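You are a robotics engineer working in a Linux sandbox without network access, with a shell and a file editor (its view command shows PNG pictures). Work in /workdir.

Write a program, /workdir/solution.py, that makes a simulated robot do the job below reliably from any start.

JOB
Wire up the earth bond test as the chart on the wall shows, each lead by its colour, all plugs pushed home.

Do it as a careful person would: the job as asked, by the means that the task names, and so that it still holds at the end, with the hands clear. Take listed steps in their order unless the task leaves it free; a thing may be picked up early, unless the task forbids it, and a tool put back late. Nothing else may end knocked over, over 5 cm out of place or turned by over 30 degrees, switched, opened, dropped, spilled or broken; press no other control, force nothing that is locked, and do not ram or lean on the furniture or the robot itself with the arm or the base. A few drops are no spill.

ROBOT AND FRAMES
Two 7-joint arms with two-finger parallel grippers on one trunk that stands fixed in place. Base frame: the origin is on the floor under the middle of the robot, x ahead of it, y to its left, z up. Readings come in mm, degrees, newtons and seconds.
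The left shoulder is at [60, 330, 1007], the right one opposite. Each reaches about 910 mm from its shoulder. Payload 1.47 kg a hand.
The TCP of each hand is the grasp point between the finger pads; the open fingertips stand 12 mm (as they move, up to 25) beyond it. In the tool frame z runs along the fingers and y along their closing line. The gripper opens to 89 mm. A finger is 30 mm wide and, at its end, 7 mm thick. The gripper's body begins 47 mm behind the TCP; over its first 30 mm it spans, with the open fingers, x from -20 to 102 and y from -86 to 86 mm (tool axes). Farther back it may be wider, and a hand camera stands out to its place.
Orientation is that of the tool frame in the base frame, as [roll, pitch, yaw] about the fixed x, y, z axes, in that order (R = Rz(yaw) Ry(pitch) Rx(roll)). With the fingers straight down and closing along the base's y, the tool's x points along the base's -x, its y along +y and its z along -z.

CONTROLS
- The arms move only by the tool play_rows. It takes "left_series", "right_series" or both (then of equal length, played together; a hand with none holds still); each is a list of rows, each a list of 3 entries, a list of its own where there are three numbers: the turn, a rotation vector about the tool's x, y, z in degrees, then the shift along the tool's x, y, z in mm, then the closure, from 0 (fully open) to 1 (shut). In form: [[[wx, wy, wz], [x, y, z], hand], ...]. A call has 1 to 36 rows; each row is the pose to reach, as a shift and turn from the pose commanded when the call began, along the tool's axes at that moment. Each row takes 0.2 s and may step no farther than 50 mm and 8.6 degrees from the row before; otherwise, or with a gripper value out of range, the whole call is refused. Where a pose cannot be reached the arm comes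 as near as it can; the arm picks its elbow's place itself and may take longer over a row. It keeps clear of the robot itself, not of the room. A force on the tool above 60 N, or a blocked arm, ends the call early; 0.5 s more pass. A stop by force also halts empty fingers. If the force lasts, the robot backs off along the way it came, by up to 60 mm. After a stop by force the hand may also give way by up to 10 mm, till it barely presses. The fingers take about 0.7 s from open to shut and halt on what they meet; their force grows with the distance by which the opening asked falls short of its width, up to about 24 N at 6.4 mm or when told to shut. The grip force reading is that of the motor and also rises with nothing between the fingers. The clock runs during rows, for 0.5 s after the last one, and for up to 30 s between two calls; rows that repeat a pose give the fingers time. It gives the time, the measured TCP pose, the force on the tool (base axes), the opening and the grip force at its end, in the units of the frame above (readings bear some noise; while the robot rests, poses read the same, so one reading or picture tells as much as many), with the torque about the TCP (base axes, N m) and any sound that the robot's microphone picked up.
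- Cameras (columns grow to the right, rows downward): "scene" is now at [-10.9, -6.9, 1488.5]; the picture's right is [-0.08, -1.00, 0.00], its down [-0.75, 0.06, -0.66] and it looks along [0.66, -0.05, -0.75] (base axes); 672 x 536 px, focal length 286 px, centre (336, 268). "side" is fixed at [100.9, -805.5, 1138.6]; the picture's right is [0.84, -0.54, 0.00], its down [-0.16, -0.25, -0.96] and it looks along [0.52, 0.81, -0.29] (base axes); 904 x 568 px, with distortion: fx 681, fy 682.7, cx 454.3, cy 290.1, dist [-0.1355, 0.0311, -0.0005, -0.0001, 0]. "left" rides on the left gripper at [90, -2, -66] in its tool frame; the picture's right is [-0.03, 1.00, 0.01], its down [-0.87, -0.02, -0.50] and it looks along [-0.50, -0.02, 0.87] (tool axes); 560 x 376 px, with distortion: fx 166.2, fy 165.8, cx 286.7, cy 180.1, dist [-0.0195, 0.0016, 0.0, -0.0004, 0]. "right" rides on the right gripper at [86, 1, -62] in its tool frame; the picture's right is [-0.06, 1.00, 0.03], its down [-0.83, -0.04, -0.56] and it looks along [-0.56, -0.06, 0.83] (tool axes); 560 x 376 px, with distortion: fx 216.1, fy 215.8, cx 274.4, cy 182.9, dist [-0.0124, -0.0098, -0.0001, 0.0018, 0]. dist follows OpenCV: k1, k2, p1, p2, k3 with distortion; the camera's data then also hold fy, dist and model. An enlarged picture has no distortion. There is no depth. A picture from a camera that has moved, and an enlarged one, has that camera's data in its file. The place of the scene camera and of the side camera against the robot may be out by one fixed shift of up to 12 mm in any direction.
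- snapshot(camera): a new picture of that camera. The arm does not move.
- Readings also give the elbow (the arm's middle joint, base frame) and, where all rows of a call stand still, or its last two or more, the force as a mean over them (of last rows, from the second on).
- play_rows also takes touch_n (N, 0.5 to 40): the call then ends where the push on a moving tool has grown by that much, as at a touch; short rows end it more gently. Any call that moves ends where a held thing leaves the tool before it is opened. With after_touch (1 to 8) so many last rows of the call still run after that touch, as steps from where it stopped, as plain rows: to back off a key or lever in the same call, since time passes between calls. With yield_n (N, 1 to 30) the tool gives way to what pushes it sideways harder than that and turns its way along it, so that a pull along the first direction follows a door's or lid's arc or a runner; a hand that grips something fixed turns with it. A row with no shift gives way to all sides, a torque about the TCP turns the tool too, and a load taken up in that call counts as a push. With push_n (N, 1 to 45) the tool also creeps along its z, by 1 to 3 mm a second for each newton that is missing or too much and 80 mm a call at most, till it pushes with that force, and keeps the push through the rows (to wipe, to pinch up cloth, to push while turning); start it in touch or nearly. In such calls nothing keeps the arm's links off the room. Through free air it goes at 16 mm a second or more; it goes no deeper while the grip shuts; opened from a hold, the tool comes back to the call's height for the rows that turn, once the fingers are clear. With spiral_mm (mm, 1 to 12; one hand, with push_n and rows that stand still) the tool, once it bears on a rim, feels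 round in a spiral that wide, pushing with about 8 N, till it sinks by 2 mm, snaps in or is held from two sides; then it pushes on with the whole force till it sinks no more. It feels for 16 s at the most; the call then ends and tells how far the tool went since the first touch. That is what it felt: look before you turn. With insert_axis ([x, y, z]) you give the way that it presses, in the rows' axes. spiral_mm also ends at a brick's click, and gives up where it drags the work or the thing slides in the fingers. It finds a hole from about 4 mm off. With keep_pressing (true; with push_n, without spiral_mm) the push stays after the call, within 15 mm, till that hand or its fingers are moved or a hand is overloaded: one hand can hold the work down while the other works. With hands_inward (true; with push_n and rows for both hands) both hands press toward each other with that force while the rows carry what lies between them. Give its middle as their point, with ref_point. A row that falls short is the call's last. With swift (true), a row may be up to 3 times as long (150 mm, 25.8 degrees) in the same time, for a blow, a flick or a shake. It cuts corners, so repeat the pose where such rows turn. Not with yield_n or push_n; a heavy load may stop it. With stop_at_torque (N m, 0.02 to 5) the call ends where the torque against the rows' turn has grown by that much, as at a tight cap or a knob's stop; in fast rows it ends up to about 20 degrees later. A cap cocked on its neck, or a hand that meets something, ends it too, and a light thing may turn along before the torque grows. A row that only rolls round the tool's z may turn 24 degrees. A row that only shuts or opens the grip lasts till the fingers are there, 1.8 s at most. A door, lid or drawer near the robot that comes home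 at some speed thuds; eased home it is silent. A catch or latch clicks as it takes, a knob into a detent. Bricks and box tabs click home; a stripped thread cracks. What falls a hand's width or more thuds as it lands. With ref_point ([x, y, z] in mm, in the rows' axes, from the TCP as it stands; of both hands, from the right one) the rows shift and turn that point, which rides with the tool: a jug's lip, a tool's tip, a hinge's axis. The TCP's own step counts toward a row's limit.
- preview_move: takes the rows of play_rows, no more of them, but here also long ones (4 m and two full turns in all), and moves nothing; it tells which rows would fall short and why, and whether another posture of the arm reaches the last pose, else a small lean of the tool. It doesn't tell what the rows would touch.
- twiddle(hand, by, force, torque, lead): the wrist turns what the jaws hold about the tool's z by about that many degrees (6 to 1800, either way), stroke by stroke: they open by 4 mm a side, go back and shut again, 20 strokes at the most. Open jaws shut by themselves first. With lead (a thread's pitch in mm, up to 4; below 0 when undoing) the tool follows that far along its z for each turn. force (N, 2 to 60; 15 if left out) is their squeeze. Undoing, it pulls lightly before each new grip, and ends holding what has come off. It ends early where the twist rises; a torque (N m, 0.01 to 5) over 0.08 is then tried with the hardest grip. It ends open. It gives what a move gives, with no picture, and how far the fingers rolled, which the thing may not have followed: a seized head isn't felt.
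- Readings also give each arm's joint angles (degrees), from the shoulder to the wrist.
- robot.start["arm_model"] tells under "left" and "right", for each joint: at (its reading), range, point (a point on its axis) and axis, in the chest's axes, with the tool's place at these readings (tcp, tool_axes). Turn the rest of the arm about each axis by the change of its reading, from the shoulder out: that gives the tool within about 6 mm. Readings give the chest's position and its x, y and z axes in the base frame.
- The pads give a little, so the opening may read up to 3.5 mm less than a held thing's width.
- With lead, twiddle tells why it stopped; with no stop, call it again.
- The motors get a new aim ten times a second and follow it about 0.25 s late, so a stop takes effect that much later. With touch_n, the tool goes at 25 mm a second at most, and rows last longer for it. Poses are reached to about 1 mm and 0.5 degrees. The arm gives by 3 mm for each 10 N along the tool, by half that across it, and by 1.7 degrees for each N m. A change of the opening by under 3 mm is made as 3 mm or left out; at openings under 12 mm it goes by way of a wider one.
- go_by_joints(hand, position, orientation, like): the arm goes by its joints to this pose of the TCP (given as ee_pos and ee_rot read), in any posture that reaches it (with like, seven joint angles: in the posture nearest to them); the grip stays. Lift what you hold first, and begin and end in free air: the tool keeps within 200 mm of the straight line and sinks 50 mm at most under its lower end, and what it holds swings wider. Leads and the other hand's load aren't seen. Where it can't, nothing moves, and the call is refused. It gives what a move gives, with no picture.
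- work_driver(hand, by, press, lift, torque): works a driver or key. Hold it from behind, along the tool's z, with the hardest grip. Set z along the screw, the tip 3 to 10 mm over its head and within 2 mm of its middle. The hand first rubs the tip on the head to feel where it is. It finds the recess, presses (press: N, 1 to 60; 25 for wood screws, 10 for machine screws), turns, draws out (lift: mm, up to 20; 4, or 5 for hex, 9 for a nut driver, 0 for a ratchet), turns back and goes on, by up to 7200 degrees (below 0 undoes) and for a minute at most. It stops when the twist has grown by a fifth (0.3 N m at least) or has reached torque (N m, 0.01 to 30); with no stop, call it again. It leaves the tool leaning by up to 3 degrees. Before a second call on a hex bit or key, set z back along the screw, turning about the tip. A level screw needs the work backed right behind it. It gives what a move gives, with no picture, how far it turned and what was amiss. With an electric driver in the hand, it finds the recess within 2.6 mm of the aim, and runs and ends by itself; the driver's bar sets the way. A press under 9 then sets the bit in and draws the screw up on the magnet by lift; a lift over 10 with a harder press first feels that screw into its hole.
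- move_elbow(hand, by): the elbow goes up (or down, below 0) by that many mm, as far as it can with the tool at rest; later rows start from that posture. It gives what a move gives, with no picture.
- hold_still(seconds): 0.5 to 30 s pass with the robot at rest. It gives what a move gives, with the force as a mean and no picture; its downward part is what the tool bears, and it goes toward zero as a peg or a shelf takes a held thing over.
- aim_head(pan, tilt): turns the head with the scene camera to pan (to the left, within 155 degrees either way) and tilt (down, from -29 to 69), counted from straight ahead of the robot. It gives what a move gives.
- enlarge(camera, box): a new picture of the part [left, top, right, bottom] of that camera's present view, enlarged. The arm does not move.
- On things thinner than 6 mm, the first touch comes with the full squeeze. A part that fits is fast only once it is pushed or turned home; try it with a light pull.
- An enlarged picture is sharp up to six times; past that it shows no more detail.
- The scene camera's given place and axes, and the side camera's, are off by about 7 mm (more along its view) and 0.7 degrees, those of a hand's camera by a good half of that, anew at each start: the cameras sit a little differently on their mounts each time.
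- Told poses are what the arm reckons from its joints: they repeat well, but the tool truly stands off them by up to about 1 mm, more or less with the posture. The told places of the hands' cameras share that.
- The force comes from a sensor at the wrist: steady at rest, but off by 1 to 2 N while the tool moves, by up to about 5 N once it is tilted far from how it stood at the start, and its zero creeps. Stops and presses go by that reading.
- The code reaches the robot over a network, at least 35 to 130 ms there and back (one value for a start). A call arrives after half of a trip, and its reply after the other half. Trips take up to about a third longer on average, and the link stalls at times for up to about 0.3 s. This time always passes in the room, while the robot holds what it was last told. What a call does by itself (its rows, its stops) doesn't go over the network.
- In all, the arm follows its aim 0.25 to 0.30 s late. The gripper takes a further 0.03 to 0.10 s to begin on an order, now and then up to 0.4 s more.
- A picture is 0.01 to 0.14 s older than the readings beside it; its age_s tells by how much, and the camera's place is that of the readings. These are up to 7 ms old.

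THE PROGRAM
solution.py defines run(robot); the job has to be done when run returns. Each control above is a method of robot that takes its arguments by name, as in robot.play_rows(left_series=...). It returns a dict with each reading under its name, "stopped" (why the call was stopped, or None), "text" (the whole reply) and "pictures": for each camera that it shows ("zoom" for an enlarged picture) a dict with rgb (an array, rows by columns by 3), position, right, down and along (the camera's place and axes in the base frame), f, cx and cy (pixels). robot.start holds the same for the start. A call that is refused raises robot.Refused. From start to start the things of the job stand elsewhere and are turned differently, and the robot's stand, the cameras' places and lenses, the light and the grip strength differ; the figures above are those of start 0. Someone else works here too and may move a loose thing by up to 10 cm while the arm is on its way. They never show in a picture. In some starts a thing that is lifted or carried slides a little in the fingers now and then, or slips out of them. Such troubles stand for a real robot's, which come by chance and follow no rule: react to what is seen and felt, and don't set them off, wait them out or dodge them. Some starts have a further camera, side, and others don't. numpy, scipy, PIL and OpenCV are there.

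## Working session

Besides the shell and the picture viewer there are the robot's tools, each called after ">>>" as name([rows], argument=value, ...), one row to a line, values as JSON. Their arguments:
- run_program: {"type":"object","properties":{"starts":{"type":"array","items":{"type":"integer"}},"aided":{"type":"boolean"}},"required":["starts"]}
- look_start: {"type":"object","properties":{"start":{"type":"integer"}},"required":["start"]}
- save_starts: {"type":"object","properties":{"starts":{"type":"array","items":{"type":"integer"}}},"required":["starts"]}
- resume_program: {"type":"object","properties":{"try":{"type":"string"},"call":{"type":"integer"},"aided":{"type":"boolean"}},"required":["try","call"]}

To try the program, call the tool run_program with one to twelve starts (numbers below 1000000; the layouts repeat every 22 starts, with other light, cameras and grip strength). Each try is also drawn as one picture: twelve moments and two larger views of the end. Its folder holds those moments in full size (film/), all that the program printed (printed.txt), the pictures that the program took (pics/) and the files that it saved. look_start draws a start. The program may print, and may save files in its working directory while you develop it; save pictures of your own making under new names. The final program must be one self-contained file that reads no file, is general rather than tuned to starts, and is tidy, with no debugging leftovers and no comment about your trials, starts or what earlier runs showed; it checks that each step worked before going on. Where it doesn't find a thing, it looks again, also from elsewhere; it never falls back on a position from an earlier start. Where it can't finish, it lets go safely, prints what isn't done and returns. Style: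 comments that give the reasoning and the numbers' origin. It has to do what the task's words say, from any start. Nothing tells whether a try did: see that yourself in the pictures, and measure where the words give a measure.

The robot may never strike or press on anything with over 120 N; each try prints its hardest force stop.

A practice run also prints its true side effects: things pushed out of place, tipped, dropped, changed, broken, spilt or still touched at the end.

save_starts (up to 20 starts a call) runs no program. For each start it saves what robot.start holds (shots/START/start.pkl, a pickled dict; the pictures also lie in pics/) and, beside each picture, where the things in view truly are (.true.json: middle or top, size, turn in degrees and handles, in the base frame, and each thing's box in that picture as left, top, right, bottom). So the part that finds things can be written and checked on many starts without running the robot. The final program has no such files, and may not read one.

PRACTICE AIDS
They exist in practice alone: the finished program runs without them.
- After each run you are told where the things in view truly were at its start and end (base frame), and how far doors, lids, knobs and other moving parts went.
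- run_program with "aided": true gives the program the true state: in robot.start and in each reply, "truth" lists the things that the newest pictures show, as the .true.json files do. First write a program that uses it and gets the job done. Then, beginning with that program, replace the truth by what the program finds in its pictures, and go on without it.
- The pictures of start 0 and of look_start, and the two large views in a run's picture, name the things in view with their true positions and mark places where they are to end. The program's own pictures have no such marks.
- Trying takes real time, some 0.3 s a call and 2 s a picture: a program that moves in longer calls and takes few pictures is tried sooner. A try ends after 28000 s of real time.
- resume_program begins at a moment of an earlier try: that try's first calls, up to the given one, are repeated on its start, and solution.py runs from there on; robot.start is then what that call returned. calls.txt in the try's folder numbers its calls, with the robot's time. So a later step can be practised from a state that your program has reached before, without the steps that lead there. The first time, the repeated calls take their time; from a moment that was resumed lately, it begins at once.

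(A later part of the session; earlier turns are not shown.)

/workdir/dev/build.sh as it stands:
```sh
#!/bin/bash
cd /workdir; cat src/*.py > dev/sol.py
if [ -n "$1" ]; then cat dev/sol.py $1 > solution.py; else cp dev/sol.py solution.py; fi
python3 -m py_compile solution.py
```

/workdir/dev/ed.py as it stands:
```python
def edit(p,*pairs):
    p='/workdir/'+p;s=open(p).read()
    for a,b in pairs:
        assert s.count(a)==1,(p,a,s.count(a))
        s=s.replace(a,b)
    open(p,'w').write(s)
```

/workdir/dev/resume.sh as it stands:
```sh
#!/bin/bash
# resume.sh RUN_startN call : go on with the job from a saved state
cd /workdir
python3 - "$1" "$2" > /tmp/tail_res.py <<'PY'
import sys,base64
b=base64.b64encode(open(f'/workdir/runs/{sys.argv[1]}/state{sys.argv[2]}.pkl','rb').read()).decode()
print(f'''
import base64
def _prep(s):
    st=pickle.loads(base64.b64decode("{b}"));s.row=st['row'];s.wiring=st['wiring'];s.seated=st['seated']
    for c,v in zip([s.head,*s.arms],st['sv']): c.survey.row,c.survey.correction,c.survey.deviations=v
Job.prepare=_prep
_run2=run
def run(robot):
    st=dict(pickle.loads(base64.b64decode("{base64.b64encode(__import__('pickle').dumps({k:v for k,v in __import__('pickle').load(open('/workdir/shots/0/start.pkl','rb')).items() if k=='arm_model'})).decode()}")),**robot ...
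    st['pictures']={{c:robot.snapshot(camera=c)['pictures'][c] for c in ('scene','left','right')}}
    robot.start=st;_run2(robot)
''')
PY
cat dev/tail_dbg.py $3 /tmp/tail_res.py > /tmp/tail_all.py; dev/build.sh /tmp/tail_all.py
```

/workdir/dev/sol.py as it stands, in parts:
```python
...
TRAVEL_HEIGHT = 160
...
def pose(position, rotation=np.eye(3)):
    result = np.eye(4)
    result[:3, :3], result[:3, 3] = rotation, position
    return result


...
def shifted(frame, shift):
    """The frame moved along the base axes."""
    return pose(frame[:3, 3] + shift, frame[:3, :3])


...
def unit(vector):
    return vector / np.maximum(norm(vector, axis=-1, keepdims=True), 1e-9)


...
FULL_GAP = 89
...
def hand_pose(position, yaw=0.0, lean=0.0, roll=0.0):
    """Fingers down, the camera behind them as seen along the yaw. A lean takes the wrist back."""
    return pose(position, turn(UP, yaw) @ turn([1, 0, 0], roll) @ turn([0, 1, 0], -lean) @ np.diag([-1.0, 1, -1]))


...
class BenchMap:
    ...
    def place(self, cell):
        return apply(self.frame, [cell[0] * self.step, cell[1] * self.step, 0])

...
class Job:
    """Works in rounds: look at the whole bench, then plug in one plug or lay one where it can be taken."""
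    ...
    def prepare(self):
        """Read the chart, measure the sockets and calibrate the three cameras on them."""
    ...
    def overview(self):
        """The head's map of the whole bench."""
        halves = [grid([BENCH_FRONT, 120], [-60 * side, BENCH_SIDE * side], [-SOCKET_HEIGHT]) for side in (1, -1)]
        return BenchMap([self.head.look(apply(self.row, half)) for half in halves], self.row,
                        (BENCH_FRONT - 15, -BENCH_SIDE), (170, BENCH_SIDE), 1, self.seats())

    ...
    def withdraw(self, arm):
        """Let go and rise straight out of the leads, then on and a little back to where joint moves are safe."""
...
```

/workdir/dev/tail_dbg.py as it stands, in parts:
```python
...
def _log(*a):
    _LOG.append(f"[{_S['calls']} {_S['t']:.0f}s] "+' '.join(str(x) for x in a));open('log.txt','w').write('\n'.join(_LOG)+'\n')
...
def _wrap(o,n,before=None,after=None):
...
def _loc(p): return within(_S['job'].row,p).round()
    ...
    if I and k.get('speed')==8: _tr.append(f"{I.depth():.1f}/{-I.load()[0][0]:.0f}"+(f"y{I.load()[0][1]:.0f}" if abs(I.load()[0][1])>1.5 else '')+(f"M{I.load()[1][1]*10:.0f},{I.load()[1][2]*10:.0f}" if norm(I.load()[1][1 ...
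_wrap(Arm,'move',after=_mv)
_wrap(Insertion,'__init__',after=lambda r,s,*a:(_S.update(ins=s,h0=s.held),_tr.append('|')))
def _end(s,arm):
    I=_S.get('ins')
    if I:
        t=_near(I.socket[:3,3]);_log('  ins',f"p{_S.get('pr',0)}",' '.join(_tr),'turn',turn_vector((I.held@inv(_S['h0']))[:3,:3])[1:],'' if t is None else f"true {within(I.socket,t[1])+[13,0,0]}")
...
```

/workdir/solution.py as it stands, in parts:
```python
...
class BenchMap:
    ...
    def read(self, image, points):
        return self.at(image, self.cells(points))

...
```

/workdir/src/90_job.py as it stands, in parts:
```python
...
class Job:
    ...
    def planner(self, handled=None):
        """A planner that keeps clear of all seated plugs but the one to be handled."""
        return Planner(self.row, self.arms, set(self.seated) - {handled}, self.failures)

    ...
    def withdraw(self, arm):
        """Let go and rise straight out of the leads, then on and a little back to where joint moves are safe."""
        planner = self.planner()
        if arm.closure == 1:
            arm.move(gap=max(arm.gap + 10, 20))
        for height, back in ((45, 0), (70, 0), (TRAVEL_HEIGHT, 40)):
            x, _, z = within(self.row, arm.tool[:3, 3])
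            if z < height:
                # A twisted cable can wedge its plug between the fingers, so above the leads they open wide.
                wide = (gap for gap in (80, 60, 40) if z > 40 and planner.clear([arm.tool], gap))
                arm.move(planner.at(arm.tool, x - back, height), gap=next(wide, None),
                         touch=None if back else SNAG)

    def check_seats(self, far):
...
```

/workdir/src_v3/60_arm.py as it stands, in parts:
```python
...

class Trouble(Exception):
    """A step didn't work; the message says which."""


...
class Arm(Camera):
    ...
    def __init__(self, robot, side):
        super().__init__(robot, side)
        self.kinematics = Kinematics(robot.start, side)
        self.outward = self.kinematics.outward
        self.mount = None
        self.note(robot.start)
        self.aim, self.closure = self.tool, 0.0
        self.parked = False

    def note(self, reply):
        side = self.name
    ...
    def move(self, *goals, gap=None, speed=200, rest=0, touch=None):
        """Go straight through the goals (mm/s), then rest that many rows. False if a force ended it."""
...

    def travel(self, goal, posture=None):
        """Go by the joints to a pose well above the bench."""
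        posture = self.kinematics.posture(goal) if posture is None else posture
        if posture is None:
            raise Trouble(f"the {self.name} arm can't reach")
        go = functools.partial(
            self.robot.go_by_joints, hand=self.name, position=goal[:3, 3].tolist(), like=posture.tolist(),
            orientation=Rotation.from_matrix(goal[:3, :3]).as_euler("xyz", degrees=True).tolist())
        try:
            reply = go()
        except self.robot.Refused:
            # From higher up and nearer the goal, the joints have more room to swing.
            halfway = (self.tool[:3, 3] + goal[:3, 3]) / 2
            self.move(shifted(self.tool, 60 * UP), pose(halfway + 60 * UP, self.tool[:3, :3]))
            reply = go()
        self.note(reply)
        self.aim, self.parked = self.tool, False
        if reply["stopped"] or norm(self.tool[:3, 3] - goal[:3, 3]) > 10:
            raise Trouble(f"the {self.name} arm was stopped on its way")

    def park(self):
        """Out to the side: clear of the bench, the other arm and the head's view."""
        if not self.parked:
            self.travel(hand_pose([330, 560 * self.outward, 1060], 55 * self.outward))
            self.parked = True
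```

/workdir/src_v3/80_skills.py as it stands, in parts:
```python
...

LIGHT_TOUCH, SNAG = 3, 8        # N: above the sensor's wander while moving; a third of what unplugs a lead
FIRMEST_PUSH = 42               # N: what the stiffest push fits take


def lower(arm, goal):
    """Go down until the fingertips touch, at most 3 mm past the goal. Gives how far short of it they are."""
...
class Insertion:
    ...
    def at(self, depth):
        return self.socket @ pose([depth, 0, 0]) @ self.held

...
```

View /workdir/view/a.png

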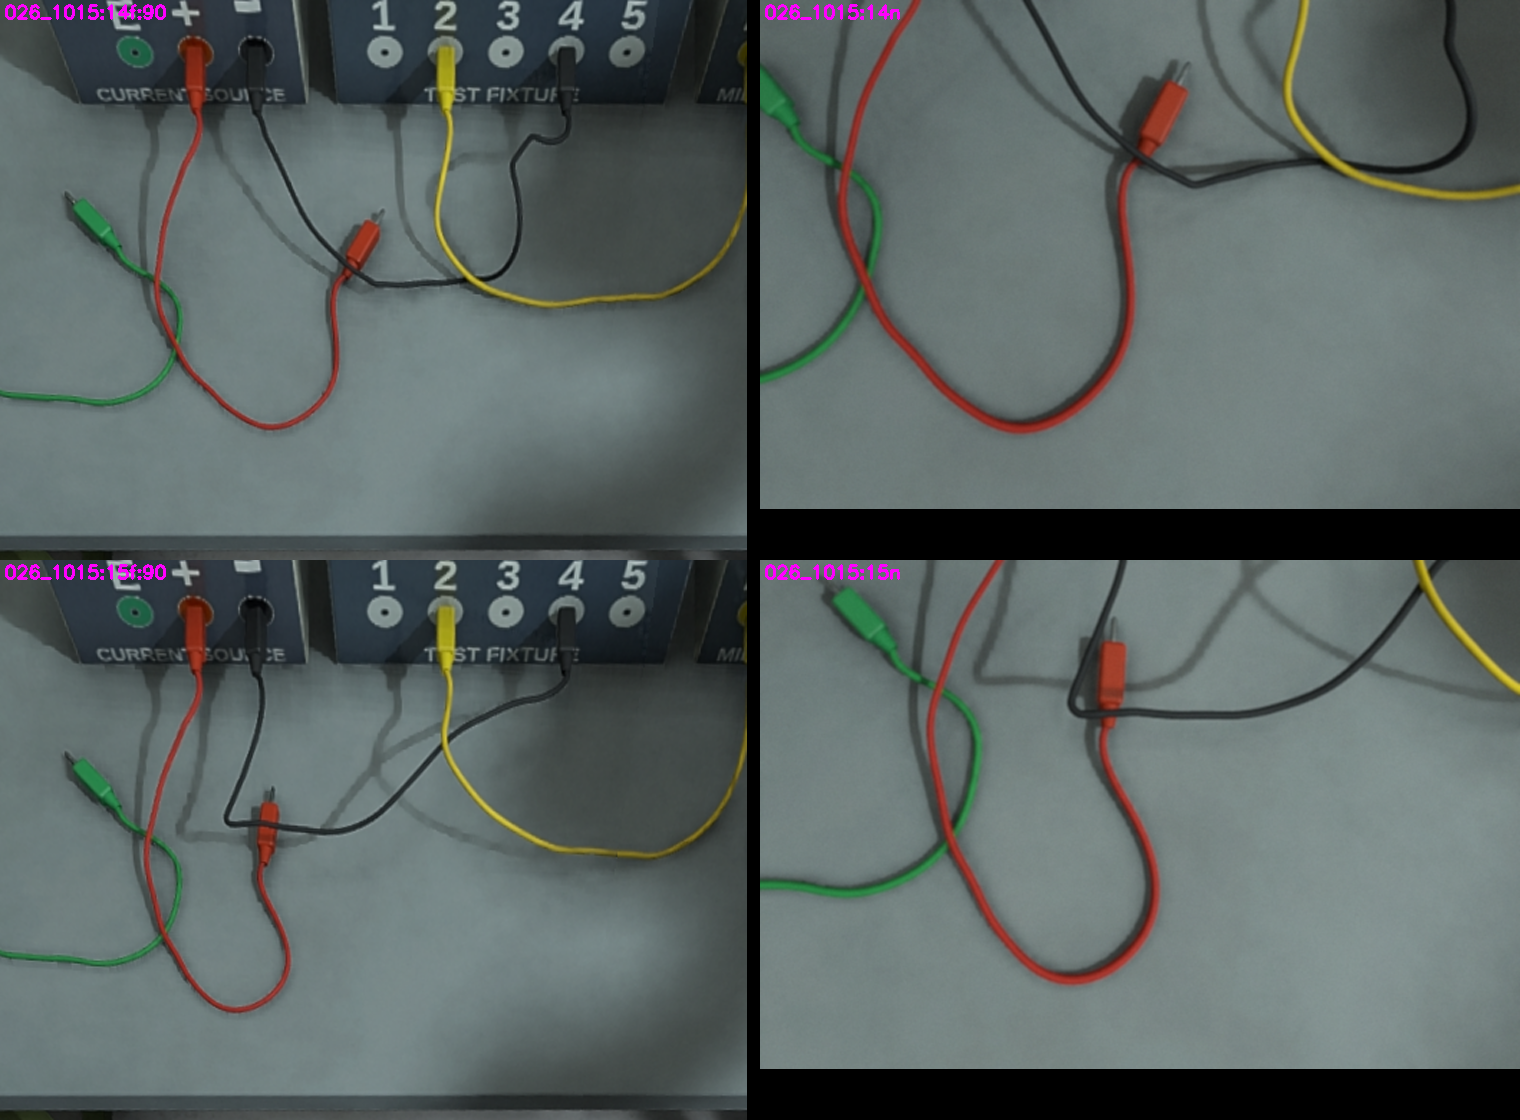

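View /workdir/runs/027_start1015/film.png

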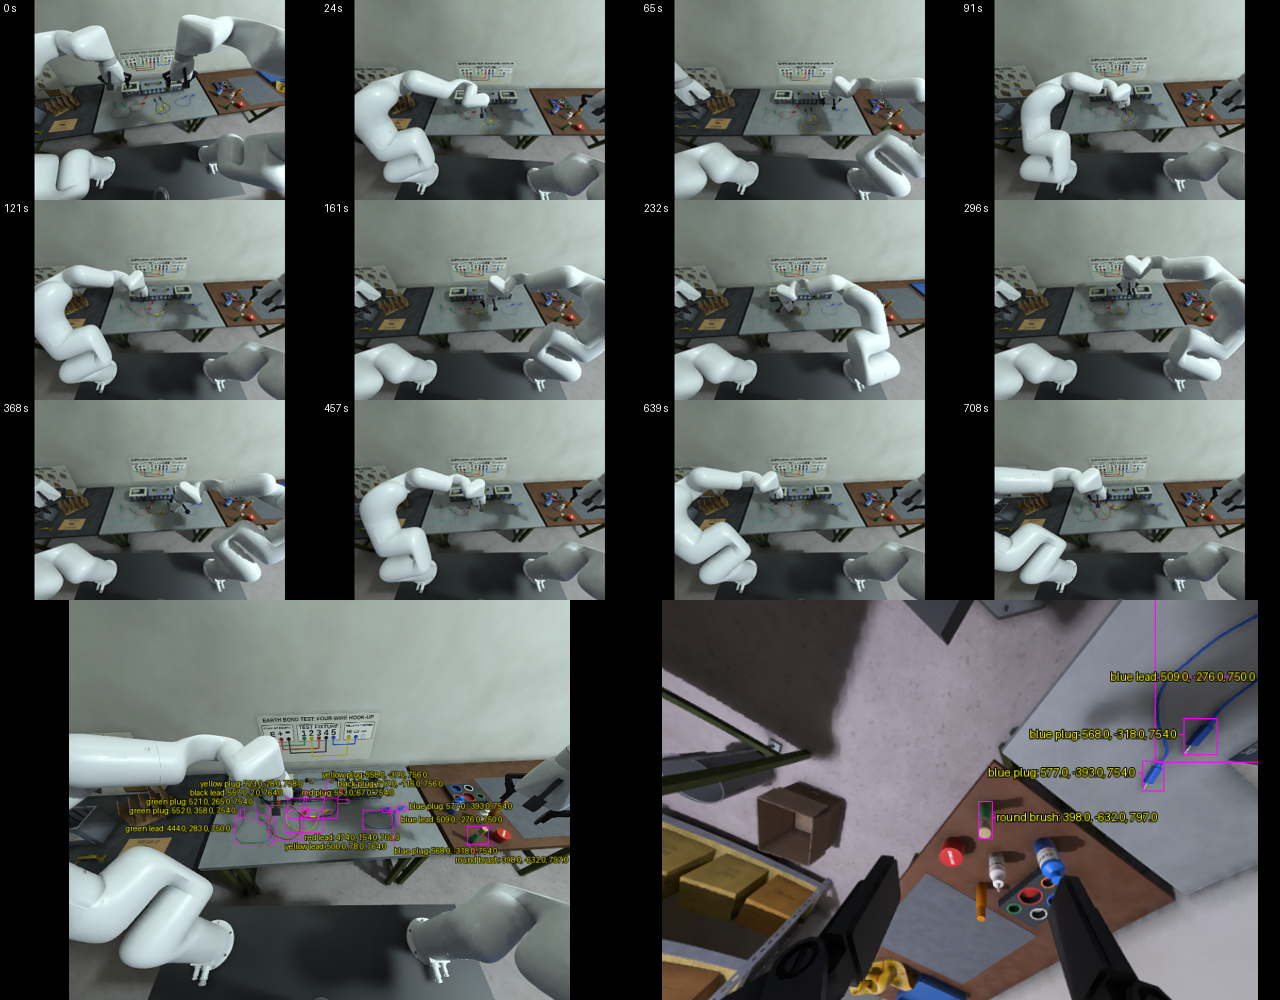

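```bash
cd /workdir && grep "ins p2" runs/026_start1031/log.txt | rev | cut -c1-80 | rev; grep -n "LIGHT_TOUCH, SNAG" src/*; cd dev && python3 - <<'E'
from ed import edit
edit('src/80_skills.py',('''LIGHT_TOUCH, SNAG = 3, 8        # N: above the sensor's wander while moving; a third of what unplugs a lead
''',''))
edit('src/60_arm.py',('''class Trouble(Exception):
''','''LIGHT_TOUCH, SNAG = 3, 8        # N: above the sensor's wander while moving; a third of what unplugs a lead


class Trouble(Exception):
'''),
('''        self.aim, self.closure = self.tool, 0.0
        self.parked = False
''','''        self.aim, self.closure = self.tool, 0.0
        self.parked = False
        self.hindered = False       # something has stopped the empty hand and may still hold it
'''),
('''    def travel(self, goal, posture=None):
''','''    def ease_to(self, goal, gap=None):
        """Move the empty hand slowly, feeling for a lead that clings to it.

        A taut loop holds on to a finger by friction, and its plugs jam rather than come out. So the
        hand gives way to the pull, narrows its fingers and goes on from there.
        """
        self.hindered = True
        for _ in range(8):
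            if self.move(goal, gap=gap, touch=SNAG):
                self.hindered = False
                return
            if norm(self.force) > 2 * LIGHT_TOUCH:
                pull, start = unit(self.force), self.tool
                # Unloading reads as a touch too, so the arm's spring is let off first.
                self.move(shifted(start, 4 * pull), gap=20, speed=20, rest=2)
                self.move(shifted(start, 20 * pull), touch=LIGHT_TOUCH)
                goal = shifted(goal, (self.tool - start)[:3, 3] * [1, 1, 0])
        raise Trouble(f"the {self.name} hand is caught")

    def travel(self, goal, posture=None):
'''),
('''        if reply["stopped"] or norm(self.tool[:3, 3] - goal[:3, 3]) > 10:
''','''        if reply["stopped"] or norm(self.tool[:3, 3] - goal[:3, 3]) > 10:
            self.hindered = True
'''),
('''        if not self.parked:
            self.travel(hand_pose([330, 560 * self.outward, 1060], 55 * self.outward))
''','''        place = [330, 560 * self.outward, 1060]
        if self.hindered:       # joint moves are fast and feel little, so the way is felt out instead
            self.ease_to(pose([*self.tool[:2, 3], place[2]], self.tool[:3, :3]))
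            self.ease_to(pose(place, self.tool[:3, :3]), gap=FULL_GAP)
        if not self.parked:
            self.travel(hand_pose(place, 55 * self.outward))
'''))
edit('src/90_job.py',
('''        for height, back in ((45, 0), (70, 0), (TRAVEL_HEIGHT, 40)):
''','''        for height, back in ((45, 0), (100, 0), (TRAVEL_HEIGHT, 40)):
'''),
('''                arm.move(planner.at(arm.tool, x - back, height), gap=next(wide, None),
                         touch=None if back else SNAG)
''','''                arm.ease_to(planner.at(arm.tool, x - back, height), gap=next(wide, None))
'''))
E
grep -n "\.move(" ../src/*.py | grep -v "touch"
```

```text
src/80_skills.py:3:LIGHT_TOUCH, SNAG = 3, 8        # N: above the sensor's wander while moving; a third of what unplugs a lead
../src/60_arm.py:88:        self.move(goal, speed=30, rest=2)
../src/60_arm.py:104:                self.move(shifted(start, 4 * pull), gap=20, speed=20, rest=2)
../src/60_arm.py:122:            self.move(shifted(self.tool, 60 * UP), pose(halfway + 60 * UP, self.tool[:3, :3]))
../src/65_calibrate.py:48:        if arm.kinematics.posture(goal, arm.joints[6]) is not None and arm.move(goal, rest=2):
../src/65_calibrate.py:53:    arm.move(arm.survey.row @ hand_pose([-120, side * 190, TRAVEL_HEIGHT], side * 10))
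../src/80_skills.py:23:    arm.move(above, gap=plan.hold.gap, rest=1)
../src/80_skills.py:35:    arm.move(shifted(plan.approach[-1], (height + 0.7) * UP))       # so that the fingers don't scrape as they shut
../src/80_skills.py:36:    arm.move(gap=0, rest=1)
../src/80_skills.py:117:            arm.move(self.at(-STAND_OFF), speed=30, rest=1)
../src/80_skills.py:141:        self.arm.move(shifted(self.arm.tool, -0.5 * self.socket[:3, 0]), speed=20, rest=1)
../src/80_skills.py:147:    arm.move(gap=20, rest=1)
../src/80_skills.py:150:    arm.move(gap=0, rest=1)
../src/80_skills.py:161:    arm.move(gap=20, rest=1)
../src/90_job.py:60:        arm.move(gap=20, rest=1)
../src/90_job.py:228:            arm.move(gap=max(arm.gap + 10, 20))bash: rev: command not found
bash: rev: command not found
```

```bash
cd /workdir && grep "ins p2" runs/026_start1031/log.txt | tail -c 80; ls runs/026_start1031 | grep state | tr '\n' ' '; cd dev && python3 - <<'E'
from ed import edit
edit('src/60_arm.py',('''            if self.move(goal, gap=gap, touch=SNAG):
                self.hindered = False
                return
            if norm(self.force) > 2 * LIGHT_TOUCH:
                pull, start = unit(self.force), self.tool
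                # Unloading reads as a touch too, so the arm's spring is let off first.
                self.move(shifted(start, 4 * pull), gap=20, speed=20, rest=2)
                self.move(shifted(start, 20 * pull), touch=LIGHT_TOUCH)
                goal = shifted(goal, (self.tool - start)[:3, 3] * [1, 1, 0])
''','''            arrived = self.move(goal, gap=gap, touch=SNAG)
            pull, start = self.force - self.free_force, self.tool
            if norm(pull) > 2 * LIGHT_TOUCH:
                # Unloading reads as a touch too, so the arm's spring is let off first.
                self.move(shifted(start, 4 * unit(pull)), gap=20, speed=20, rest=2)
                self.move(shifted(start, 20 * unit(pull)), touch=LIGHT_TOUCH)
                goal = shifted(goal, (self.tool - start)[:3, 3] * [1, 1, 0])
            elif arrived:
                self.hindered = False
                return
'''),
('''        self.parked = False
        self.hindered = False ''','''        self.free_force = self.force        # what the sensor reads in free air
        self.parked = False
        self.hindered = False         '''),
('''            raise Trouble(f"the {self.name} arm was stopped on its way")
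''','''            raise Trouble(f"the {self.name} arm was stopped on its way")
        self.free_force = self.force
'''))
edit('dev/tail_dbg.py',('''_wrap(Arm,'move',after=_mv)
''','''_wrap(Arm,'move',after=_mv)
def _ez(r,arm,*a,**k):
    if arm.hindered and (not r or norm(arm.force-arm.free_force)>4 or _S.get('verbose')): _log('   EASE',r,_loc(arm.tool[:3,3]),'gap',round(arm.gap),'F',arm.force-arm.free_force)
_wrap(Arm,'move',after=_ez)
'''))
E
cat > tail_snag.py <<'E'
def _work(s):
    s.park();s.prepare();_S['verbose']=True
    a=s.arms[0]
    for (x,y,yaw,lean) in ((-160,190,0,8),(-220,60,0,8),(-170,-40,20,22),(-160,190,60,22),(-200,120,0,35)):
        _log('TEST',x,y,yaw,lean)
        try:
            s.park();s.overview()
            a.travel(s.row@hand_pose([-85,60,160],yaw,lean))
            a.move(s.row@hand_pose([-85,60,50],yaw,lean),gap=12,rest=1)
            a.move(s.row@hand_pose([-85,60,-14],yaw,lean),touch=SNAG)
            r=a.move(s.row@hand_pose([x,y,-14],yaw,lean),touch=SNAG);_log('  dragged',r,_loc(a.tool[:3,3]),a.force)
            s.withdraw(a)
        except s.setbacks as e: _log('TROUBLE',e)
    s.park();s.overview()
Job.work=_work
E
```

```text
-8.4/26 -6.7/26 1.5/16y-2 4.2/17* 4.3/26y2 turn [2.2 0.9] true [-1.3  3.6 -0.9]
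state107.pkl state138.pkl state169.pkl state200.pkl state219.pkl state250.pkl state281.pkl state317.pkl state348.pkl state394.pkl state427.pkl state468.pkl state58.pkl state77.pkl 
```

```bash
cd /workdir && dev/resume.sh 026_start1031 138 dev/tail_snag.py && python3 -c "import ast;ast.parse(open('solution.py').read())"
```

```text
(no output)
```

>>> resume_program(try="026_start1031", call=138, aided=true)

```text
start 1031: the program ran to its end; ended at 376 s after 70 calls; force stops 0; side effects: none; picture: runs/028_start1031/film.png
truly, at the start (base frame, mm): green lead middle [570.0, 296.0, 747.0]; green plug middle [631.0, 366.0, 751.0], turned -51.0 degrees; green plug middle [676.0, 344.0, 751.0], turned -55.0 degrees; red lead middle [420.0, 196.0, 747.0]; red plug middle [530.0, 219.0, 751.0], turned -101.0 degrees; red plug middle [513.0, 111.0, 751.0], turned -122.0 degrees; black lead middle [443.0, 20.0, 747.0]; black plug middle [516.0, 56.0, 751.0], turned -124.0 degrees; black plug middle [566.0, -9.0, 751.0], turned -89.0 degrees; yellow lead middle [409.0, -106.0, 747.0]; yellow plug middle [536.0, -145.0, 751.0], turned -115.0 degrees; yellow plug middle [446.0, -203.0, 751.0], turned -136.0 degrees; blue lead middle [434.0, -337.0, 747.0]; blue plug middle [524.0, -330.0, 751.0], turned -138.0 degrees; blue plug middle [517.0, -458.0, 751.0], turned -141.0 degrees
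truly, at the end (base frame, mm): green lead middle [570.0, 296.0, 747.0]; green plug middle [631.0, 366.0, 751.0], turned -51.0 degrees; green plug middle [676.0, 344.0, 751.0], turned -55.0 degrees; red lead middle [420.0, 196.0, 747.0]; red plug middle [530.0, 219.0, 751.0], turned -101.0 degrees; red plug middle [513.0, 111.0, 751.0], turned -122.0 degrees; black lead middle [490.0, 16.0, 768.0]; black plug middle [597.0, 95.0, 788.0], turned -94.0 degrees; black plug middle [582.0, -109.0, 788.0], turned -96.0 degrees; yellow lead middle [393.0, -124.0, 747.0]; yellow plug middle [513.0, -165.0, 751.0], turned -113.0 degrees; yellow plug middle [446.0, -204.0, 751.0], turned -131.0 degrees; blue lead middle [434.0, -337.0, 747.0]; blue plug middle [524.0, -330.0, 751.0], turned -138.0 degrees; blue plug middle [517.0, -458.0, 751.0], turned -141.0 degrees; cleaner bottle middle [450.0, -653.0, 800.0], turned -93.0 degrees
Not done: green in E; green in 1; red in +; red in 3; black in - (in, but not seen to be home); black in 4 (in, but not seen to be home); yellow in 2; yellow in HI; blue in 5; blue in LO
seated 2 maps 6
```

```bash
cd /workdir && cut -c1-170 $(ls -d runs/* | tail -1)/log.txt
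```

```text
[2 218s] TEST -160 190 0 8
[8 233s]   dragged False [-142.  164.  -11.] [ 2.7 -1.5  0.7]
[9 235s]    EASE True [-141.  164.   45.] gap 11 F [ 5.  -2.  -1.1]
[10 237s]    EASE False [-136.  158.   50.] gap 75 F [ 13.5 -10.9  -6.4]
[11 238s]    EASE True [-137.  160.   47.] gap 25 F [ 0.6 -0.5  0. ]
[12 239s]    EASE True [-125.  151.   42.] gap 19 F [0.4 0.4 0.2]
[13 242s]    EASE True [-134.  160.   99.] gap 80 F [0.6 0.  0.4]
[14 246s]    EASE True [-177.  163.  159.] gap 80 F [ 0.4 -0.2  0.1]
[14 246s] TEST -220 60 0 8
[21 264s]   dragged False [-172.   58.   -9.] [ 2.9 -1.9  0.8]
[22 267s]    EASE True [-173.   59.   43.] gap 12 F [ 1.9 -0.9 -0.4]
[23 268s]    EASE False [-165.   63.   50.] gap 79 F [ 9.2 -1.3 -3.5]
[24 270s]    EASE True [-166.   61.   49.] gap 25 F [ 0.1 -0.1 -0.3]
[25 271s]    EASE True [-150.   60.   43.] gap 20 F [-0.3  0.  -0.5]
[26 274s]    EASE True [-162.   54.  100.] gap 80 F [-0.2  0.  -0.1]
[27 278s]    EASE True [-206.   53.  161.] gap 80 F [-0.4  0.5  0. ]
[27 278s] TEST -170 -40 20 22
[34 296s]   dragged False [-154.  -25.  -13.] [4.3 0.5 1.2]
[35 299s]    EASE True [-156.  -24.   44.] gap 12 F [ 4.  -0.4 -1.1]
[36 300s]    EASE False [-150.  -18.   57.] gap 81 F [ 0.2 -0.4  0.6]
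[37 303s]    EASE True [-157.  -25.  101.] gap 80 F [ 0.5 -0.8  0.2]
[38 306s]    EASE True [-198.  -25.  160.] gap 80 F [ 0.1 -0.2  0.2]
[38 306s] TEST -160 190 60 22
[45 326s]   dragged False [-143.  167.  -14.] [ 3.2 -2.4  0.8]
[46 330s]    EASE True [-143.  167.   43.] gap 12 F [ 7.8 -3.5 -4. ]
[47 331s]    EASE True [-139.  165.   39.] gap 19 F [ 5.7 -4.  -2.5]
[48 333s]    EASE True [-128.  160.   34.] gap 20 F [-0.2 -0.3 -0.6]
[49 334s]    EASE True [-130.  159.   44.] gap 20 F [ 0.5 -0.7 -0.7]
[50 335s]    EASE False [-121.  155.   46.] gap 76 F [17.9 -9.9 -9.9]
[51 337s]    EASE True [-126.  157.   44.] gap 20 F [ 0.4 -0.1 -0.2]
[52 338s]    EASE True [-113.  152.   36.] gap 20 F [-0.4 -0.3 -0.5]
[53 341s]    EASE True [-129.  158.  101.] gap 80 F [ 0.1 -0.3 -0.4]
[54 345s]    EASE True [-176.  160.  161.] gap 80 F [-0.1  0.2 -0.4]
[54 345s] TEST -200 120 0 35
[61 362s]   dragged False [-179.  109.  -14.] [ 2.4 -3.   1. ]
[62 365s]    EASE True [-179.  109.   44.] gap 12 F [ 0.1  0.1 -0.5]
[63 368s]    EASE True [-179.  109.   99.] gap 80 F [-0.7  0.4 -0.4]
[64 372s]    EASE True [-217.  109.  159.] gap 80 F [-0.3 -0.2 -0.3]
[67 376s] END MISSING MISSING MISSING MISSING -0.7 -0.9 MISSING MISSING MISSING MISSING
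```

```bash
cd /workdir && cat > dev/tail_park.py <<'E'
def _work(s):
    s.park();s.prepare();_S['verbose']=True
    for (k,x,y,z,yaw,lean) in ((0,-60,-160,60,-30,8),(0,-150,400,50,65,8),(1,-50,160,60,20,20),(1,-230,0,50,-70,8),(1,-60,-300,160,0,35)):
        a=s.arms[k];_log('TEST',k,x,y,yaw,lean)
        try:
            a.travel(s.row@hand_pose([x-40,y,160],yaw,lean))
            a.move(s.row@hand_pose([x,y,z],yaw,lean),gap=20,rest=1)
            a.hindered=True
            s.park();_log('  parked',a.tool[:3,3],a.parked,a.hindered)
        except s.setbacks as e: _log('TROUBLE',e)
Job.work=_work
E
dev/resume.sh 026_start1031 138 dev/tail_park.py
```

```text
(no output)
```

>>> resume_program(try="026_start1031", call=138, aided=false)

```text
start 1031: the program ran to its end; ended at 393 s after 30 calls; force stops 0; side effects: none; picture: runs/029_start1031/film.png
truly, at the start (base frame, mm): green lead middle [570.0, 296.0, 747.0]; green plug middle [631.0, 366.0, 751.0], turned -51.0 degrees; green plug middle [676.0, 344.0, 751.0], turned -55.0 degrees; red lead middle [420.0, 196.0, 747.0]; red plug middle [530.0, 219.0, 751.0], turned -101.0 degrees; red plug middle [513.0, 111.0, 751.0], turned -122.0 degrees; black lead middle [443.0, 20.0, 747.0]; black plug middle [516.0, 56.0, 751.0], turned -124.0 degrees; black plug middle [566.0, -9.0, 751.0], turned -89.0 degrees; yellow lead middle [409.0, -106.0, 747.0]; yellow plug middle [536.0, -145.0, 751.0], turned -115.0 degrees; yellow plug middle [446.0, -203.0, 751.0], turned -136.0 degrees; blue lead middle [434.0, -337.0, 747.0]; blue plug middle [524.0, -330.0, 751.0], turned -138.0 degrees; blue plug middle [517.0, -458.0, 751.0], turned -141.0 degrees
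truly, at the end (base frame, mm): green lead middle [570.0, 296.0, 747.0]; green plug middle [631.0, 366.0, 751.0], turned -51.0 degrees; green plug middle [676.0, 344.0, 751.0], turned -55.0 degrees; red lead middle [420.0, 196.0, 747.0]; red plug middle [530.0, 219.0, 751.0], turned -101.0 degrees; red plug middle [513.0, 111.0, 751.0], turned -122.0 degrees; black lead middle [494.0, -12.0, 765.0]; black plug middle [597.0, 95.0, 788.0], turned -94.0 degrees; black plug middle [582.0, -109.0, 788.0], turned -94.0 degrees; yellow lead middle [409.0, -106.0, 747.0]; yellow plug middle [536.0, -145.0, 751.0], turned -115.0 degrees; yellow plug middle [446.0, -203.0, 751.0], turned -136.0 degrees; blue lead middle [434.0, -337.0, 747.0]; blue plug middle [524.0, -330.0, 751.0], turned -138.0 degrees; blue plug middle [517.0, -458.0, 751.0], turned -141.0 degrees; cleaner bottle middle [450.0, -653.0, 800.0], turned -93.0 degrees
Not done: green in E; green in 1; red in +; red in 3; black in - (in, but not seen to be home); black in 4 (in, but not seen to be home); yellow in 2; yellow in HI; blue in 5; blue in LO
seated 2 maps 0
```

```bash
cd /workdir && cut -c1-200 $(ls -d runs/* | tail -1)/log.txt; dev/build.sh; awk 'length>118' solution.py | wc -l; sed -n '/^class Arm/,/^# ------/p' solution.py
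```

```text
[2 218s] TEST 0 -60 -160 -30 8
[5 230s]     play_rows ['left hand out of reach, approached as far as the arm can: row 4 (row 4: the arm is stretched; short by 12.0 mm and 0.0 degrees)']
[5 230s]    EASE True [ -61. -158.  188.] gap 20 F [ 0.  -0.3 -0.2]
[6 260s]     play_rows ['left hand out of reach, approached as far as the arm can: row 20 (row 20: joint 2, 7 at its end (1 is at the shoulder); short by 37.0 mm and 0.0 degre']
[6 260s]    EASE True [-288.  541.  185.] gap 89 F [ 0.  -0.7 -0.3]
[7 262s]   parked [ 330.   559.6 1059.9] True False
[7 262s] TEST 0 -150 400 65 8
[10 275s]    EASE True [-150.  400.  273.] gap 20 F [ 0.4  0.  -0.4]
[11 286s]    EASE True [-315.  611.  271.] gap 88 F [ 0.6 -0.4 -0.2]
[12 288s]   parked [ 329.8  560.6 1060.3] True False
[12 288s] TEST 1 -50 160 20 20
[15 302s]    EASE True [-51. 160. 272.] gap 20 F [-0.1  0.2  0.3]
[16 330s]    EASE True [-231. -505.  271.] gap 89 F [-0.3 -0.3  0.3]
[17 335s]   parked [ 329.7 -559.7 1059.8] True False
[17 335s] TEST 1 -230 0 -70 8
[20 349s]    EASE True [-231.   -2.  272.] gap 20 F [ 0.2  0.2 -0.1]
[21 370s]    EASE True [-235. -507.  271.] gap 89 F [ 0.   0.2 -0.2]
[22 372s]   parked [ 330.  -559.7 1059.9] True False
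[22 372s] TEST 1 -60 -300 0 35
[25 380s]    EASE True [ -60. -302.  273.] gap 21 F [-0.3  0.1 -0.4]
[26 391s]    EASE True [-233. -506.  272.] gap 89 F [ 0.   0.2 -0.1]
[27 393s]   parked [ 330.1 -559.9 1059.9] True False
0
class Arm(Camera):
    """One arm with its hand's camera, moved by poses in the base frame."""

    def __init__(self, robot, side):
        super().__init__(robot, side)
        self.kinematics = Kinematics(robot.start, side)
        self.outward = self.kinematics.outward
        self.mount = None
        self.note(robot.start)
        self.aim, self.closure = self.tool, 0.0
        self.free_force = self.force        # what the sensor reads in free air
        self.parked = False
        self.hindered = False               # something has stopped the empty hand and may still hold it

    def note(self, reply):
        side = self.name
        self.tool = pose(reply[side + "_ee_pos"],
                         Rotation.from_euler("xyz", reply[side + "_ee_rot"], degrees=True).as_matrix())
        self.gap = reply[side + "_finger_gap"]
        self.force = np.array(reply[side + "_force"])
        self.torque = np.array(reply[side + "_wrist_torque"])
        self.joints = np.array(reply[side + "_joint angles"])
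        self.heard = " ".join(line for line in reply["text"].splitlines() if line.startswith("heard"))
        if self.mount is None:
            self.mount = inv(self.tool) @ self.whole.told
        self.whole.told = self.tool @ self.mount

    def move(self, *goals, gap=None, speed=200, rest=0, touch=None):
        """Go straight through the goals (mm/s), then rest that many rows. False if a force ended it."""
        if gap is not None:
            self.closure = 1 - gap / FULL_GAP
        poses = interpolate(self.aim, goals or [self.aim], 0.2 * speed, 7.5)
        poses += poses[-1:] * rest
        for first in range(0, len(poses), 36):
            part = poses[first:first + 36]
            steps = [inv(self.aim) @ goal for goal in part]
            arguments = {self.name + "_series": [[turn_vector(step[:3, :3]).tolist(), step[:3, 3].tolist(),
                                                  self.closure] for step in steps]}
            if touch:
                arguments["touch_n"] = touch
            reply = self.robot.play_rows(**arguments)
            self.note(reply)
            self.aim, self.parked = part[-1], False
            if reply["stopped"]:
                self.aim = self.tool
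                return False
        return True

    def settle(self, goal):
        """In free air: take out what is left between the measured pose and the goal."""
        self.aim = self.tool
        self.move(goal, speed=30, rest=2)

    def ease_to(self, goal, gap=None):
        """Move the empty hand slowly, feeling for a lead that clings to it.

        A taut loop holds on to a finger by friction, and its plugs jam rather than come out. So the
        hand gives way to the pull, narrows its fingers and goes on from there.
        """
        self.hindered = True
        for _ in range(8):
            arrived = self.move(goal, gap=gap, touch=SNAG)
            pull, start = self.force - self.free_force, self.tool
            if norm(pull) > 2 * LIGHT_TOUCH:
                # Unloading reads as a touch too, so the arm's spring is let off first.
                self.move(shifted(start, 4 * unit(pull)), gap=20, speed=20, rest=2)
                self.move(shifted(start, 20 * unit(pull)), touch=LIGHT_TOUCH)
                goal = shifted(goal, (self.tool - start)[:3, 3] * [1, 1, 0])
            elif arrived:
                self.hindered = False
                return
        raise Trouble(f"the {self.name} hand is caught")

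    def travel(self, goal, posture=None):
        """Go by the joints to a pose well above the bench."""
        posture = self.kinematics.posture(goal) if posture is None else posture
        if posture is None:
            raise Trouble(f"the {self.name} arm can't reach")
        go = functools.partial(
            self.robot.go_by_joints, hand=self.name, position=goal[:3, 3].tolist(), like=posture.tolist(),
            orientation=Rotation.from_matrix(goal[:3, :3]).as_euler("xyz", degrees=True).tolist())
        try:
            reply = go()
        except self.robot.Refused:
            # From higher up and nearer the goal, the joints have more room to swing.
            halfway = (self.tool[:3, 3] + goal[:3, 3]) / 2
            self.move(shifted(self.tool, 60 * UP), pose(halfway + 60 * UP, self.tool[:3, :3]))
            reply = go()
        self.note(reply)
        self.aim, self.parked = self.tool, False
        if reply["stopped"] or norm(self.tool[:3, 3] - goal[:3, 3]) > 10:
            self.hindered = True
            raise Trouble(f"the {self.name} arm was stopped on its way")
        self.free_force = self.force

    def park(self):
        """Out to the side: clear of the bench, the other arm and the head's view."""
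        place = [330, 560 * self.outward, 1060]
        if self.hindered:       # joint moves are fast and feel little, so the way is felt out instead
            self.ease_to(pose([*self.tool[:2, 3], place[2]], self.tool[:3, :3]))
            self.ease_to(pose(place, self.tool[:3, :3]), gap=FULL_GAP)
        if not self.parked:
            self.travel(hand_pose(place, 55 * self.outward))
            self.parked = True


# ---------------------------------------------------------------- finding the work
```

```bash
cd /workdir/dev && python3 - <<'E'
from ed import edit
edit('src/60_arm.py',('''        self.hindered = True
        for _ in range(8):
''','''        self.aim, self.hindered = self.tool, True       # the last move may have fallen short of its aim
        for _ in range(8):
'''))
edit('src/90_job.py',('((45, 0), (100, 0), (TRAVEL_HEIGHT, 40))','((45, 0), (90, 0), (TRAVEL_HEIGHT, 40))'))
E
cd .. && dev/build.sh && python3 -c "import solution" && grep -c "_log\|pickle\|open(" solution.py; awk 'length>118' solution.py | wc -l; md5sum solution.py
```

```text
0
0
51e7f6cfbc76d9102136e5407334e2aa  solution.py
```

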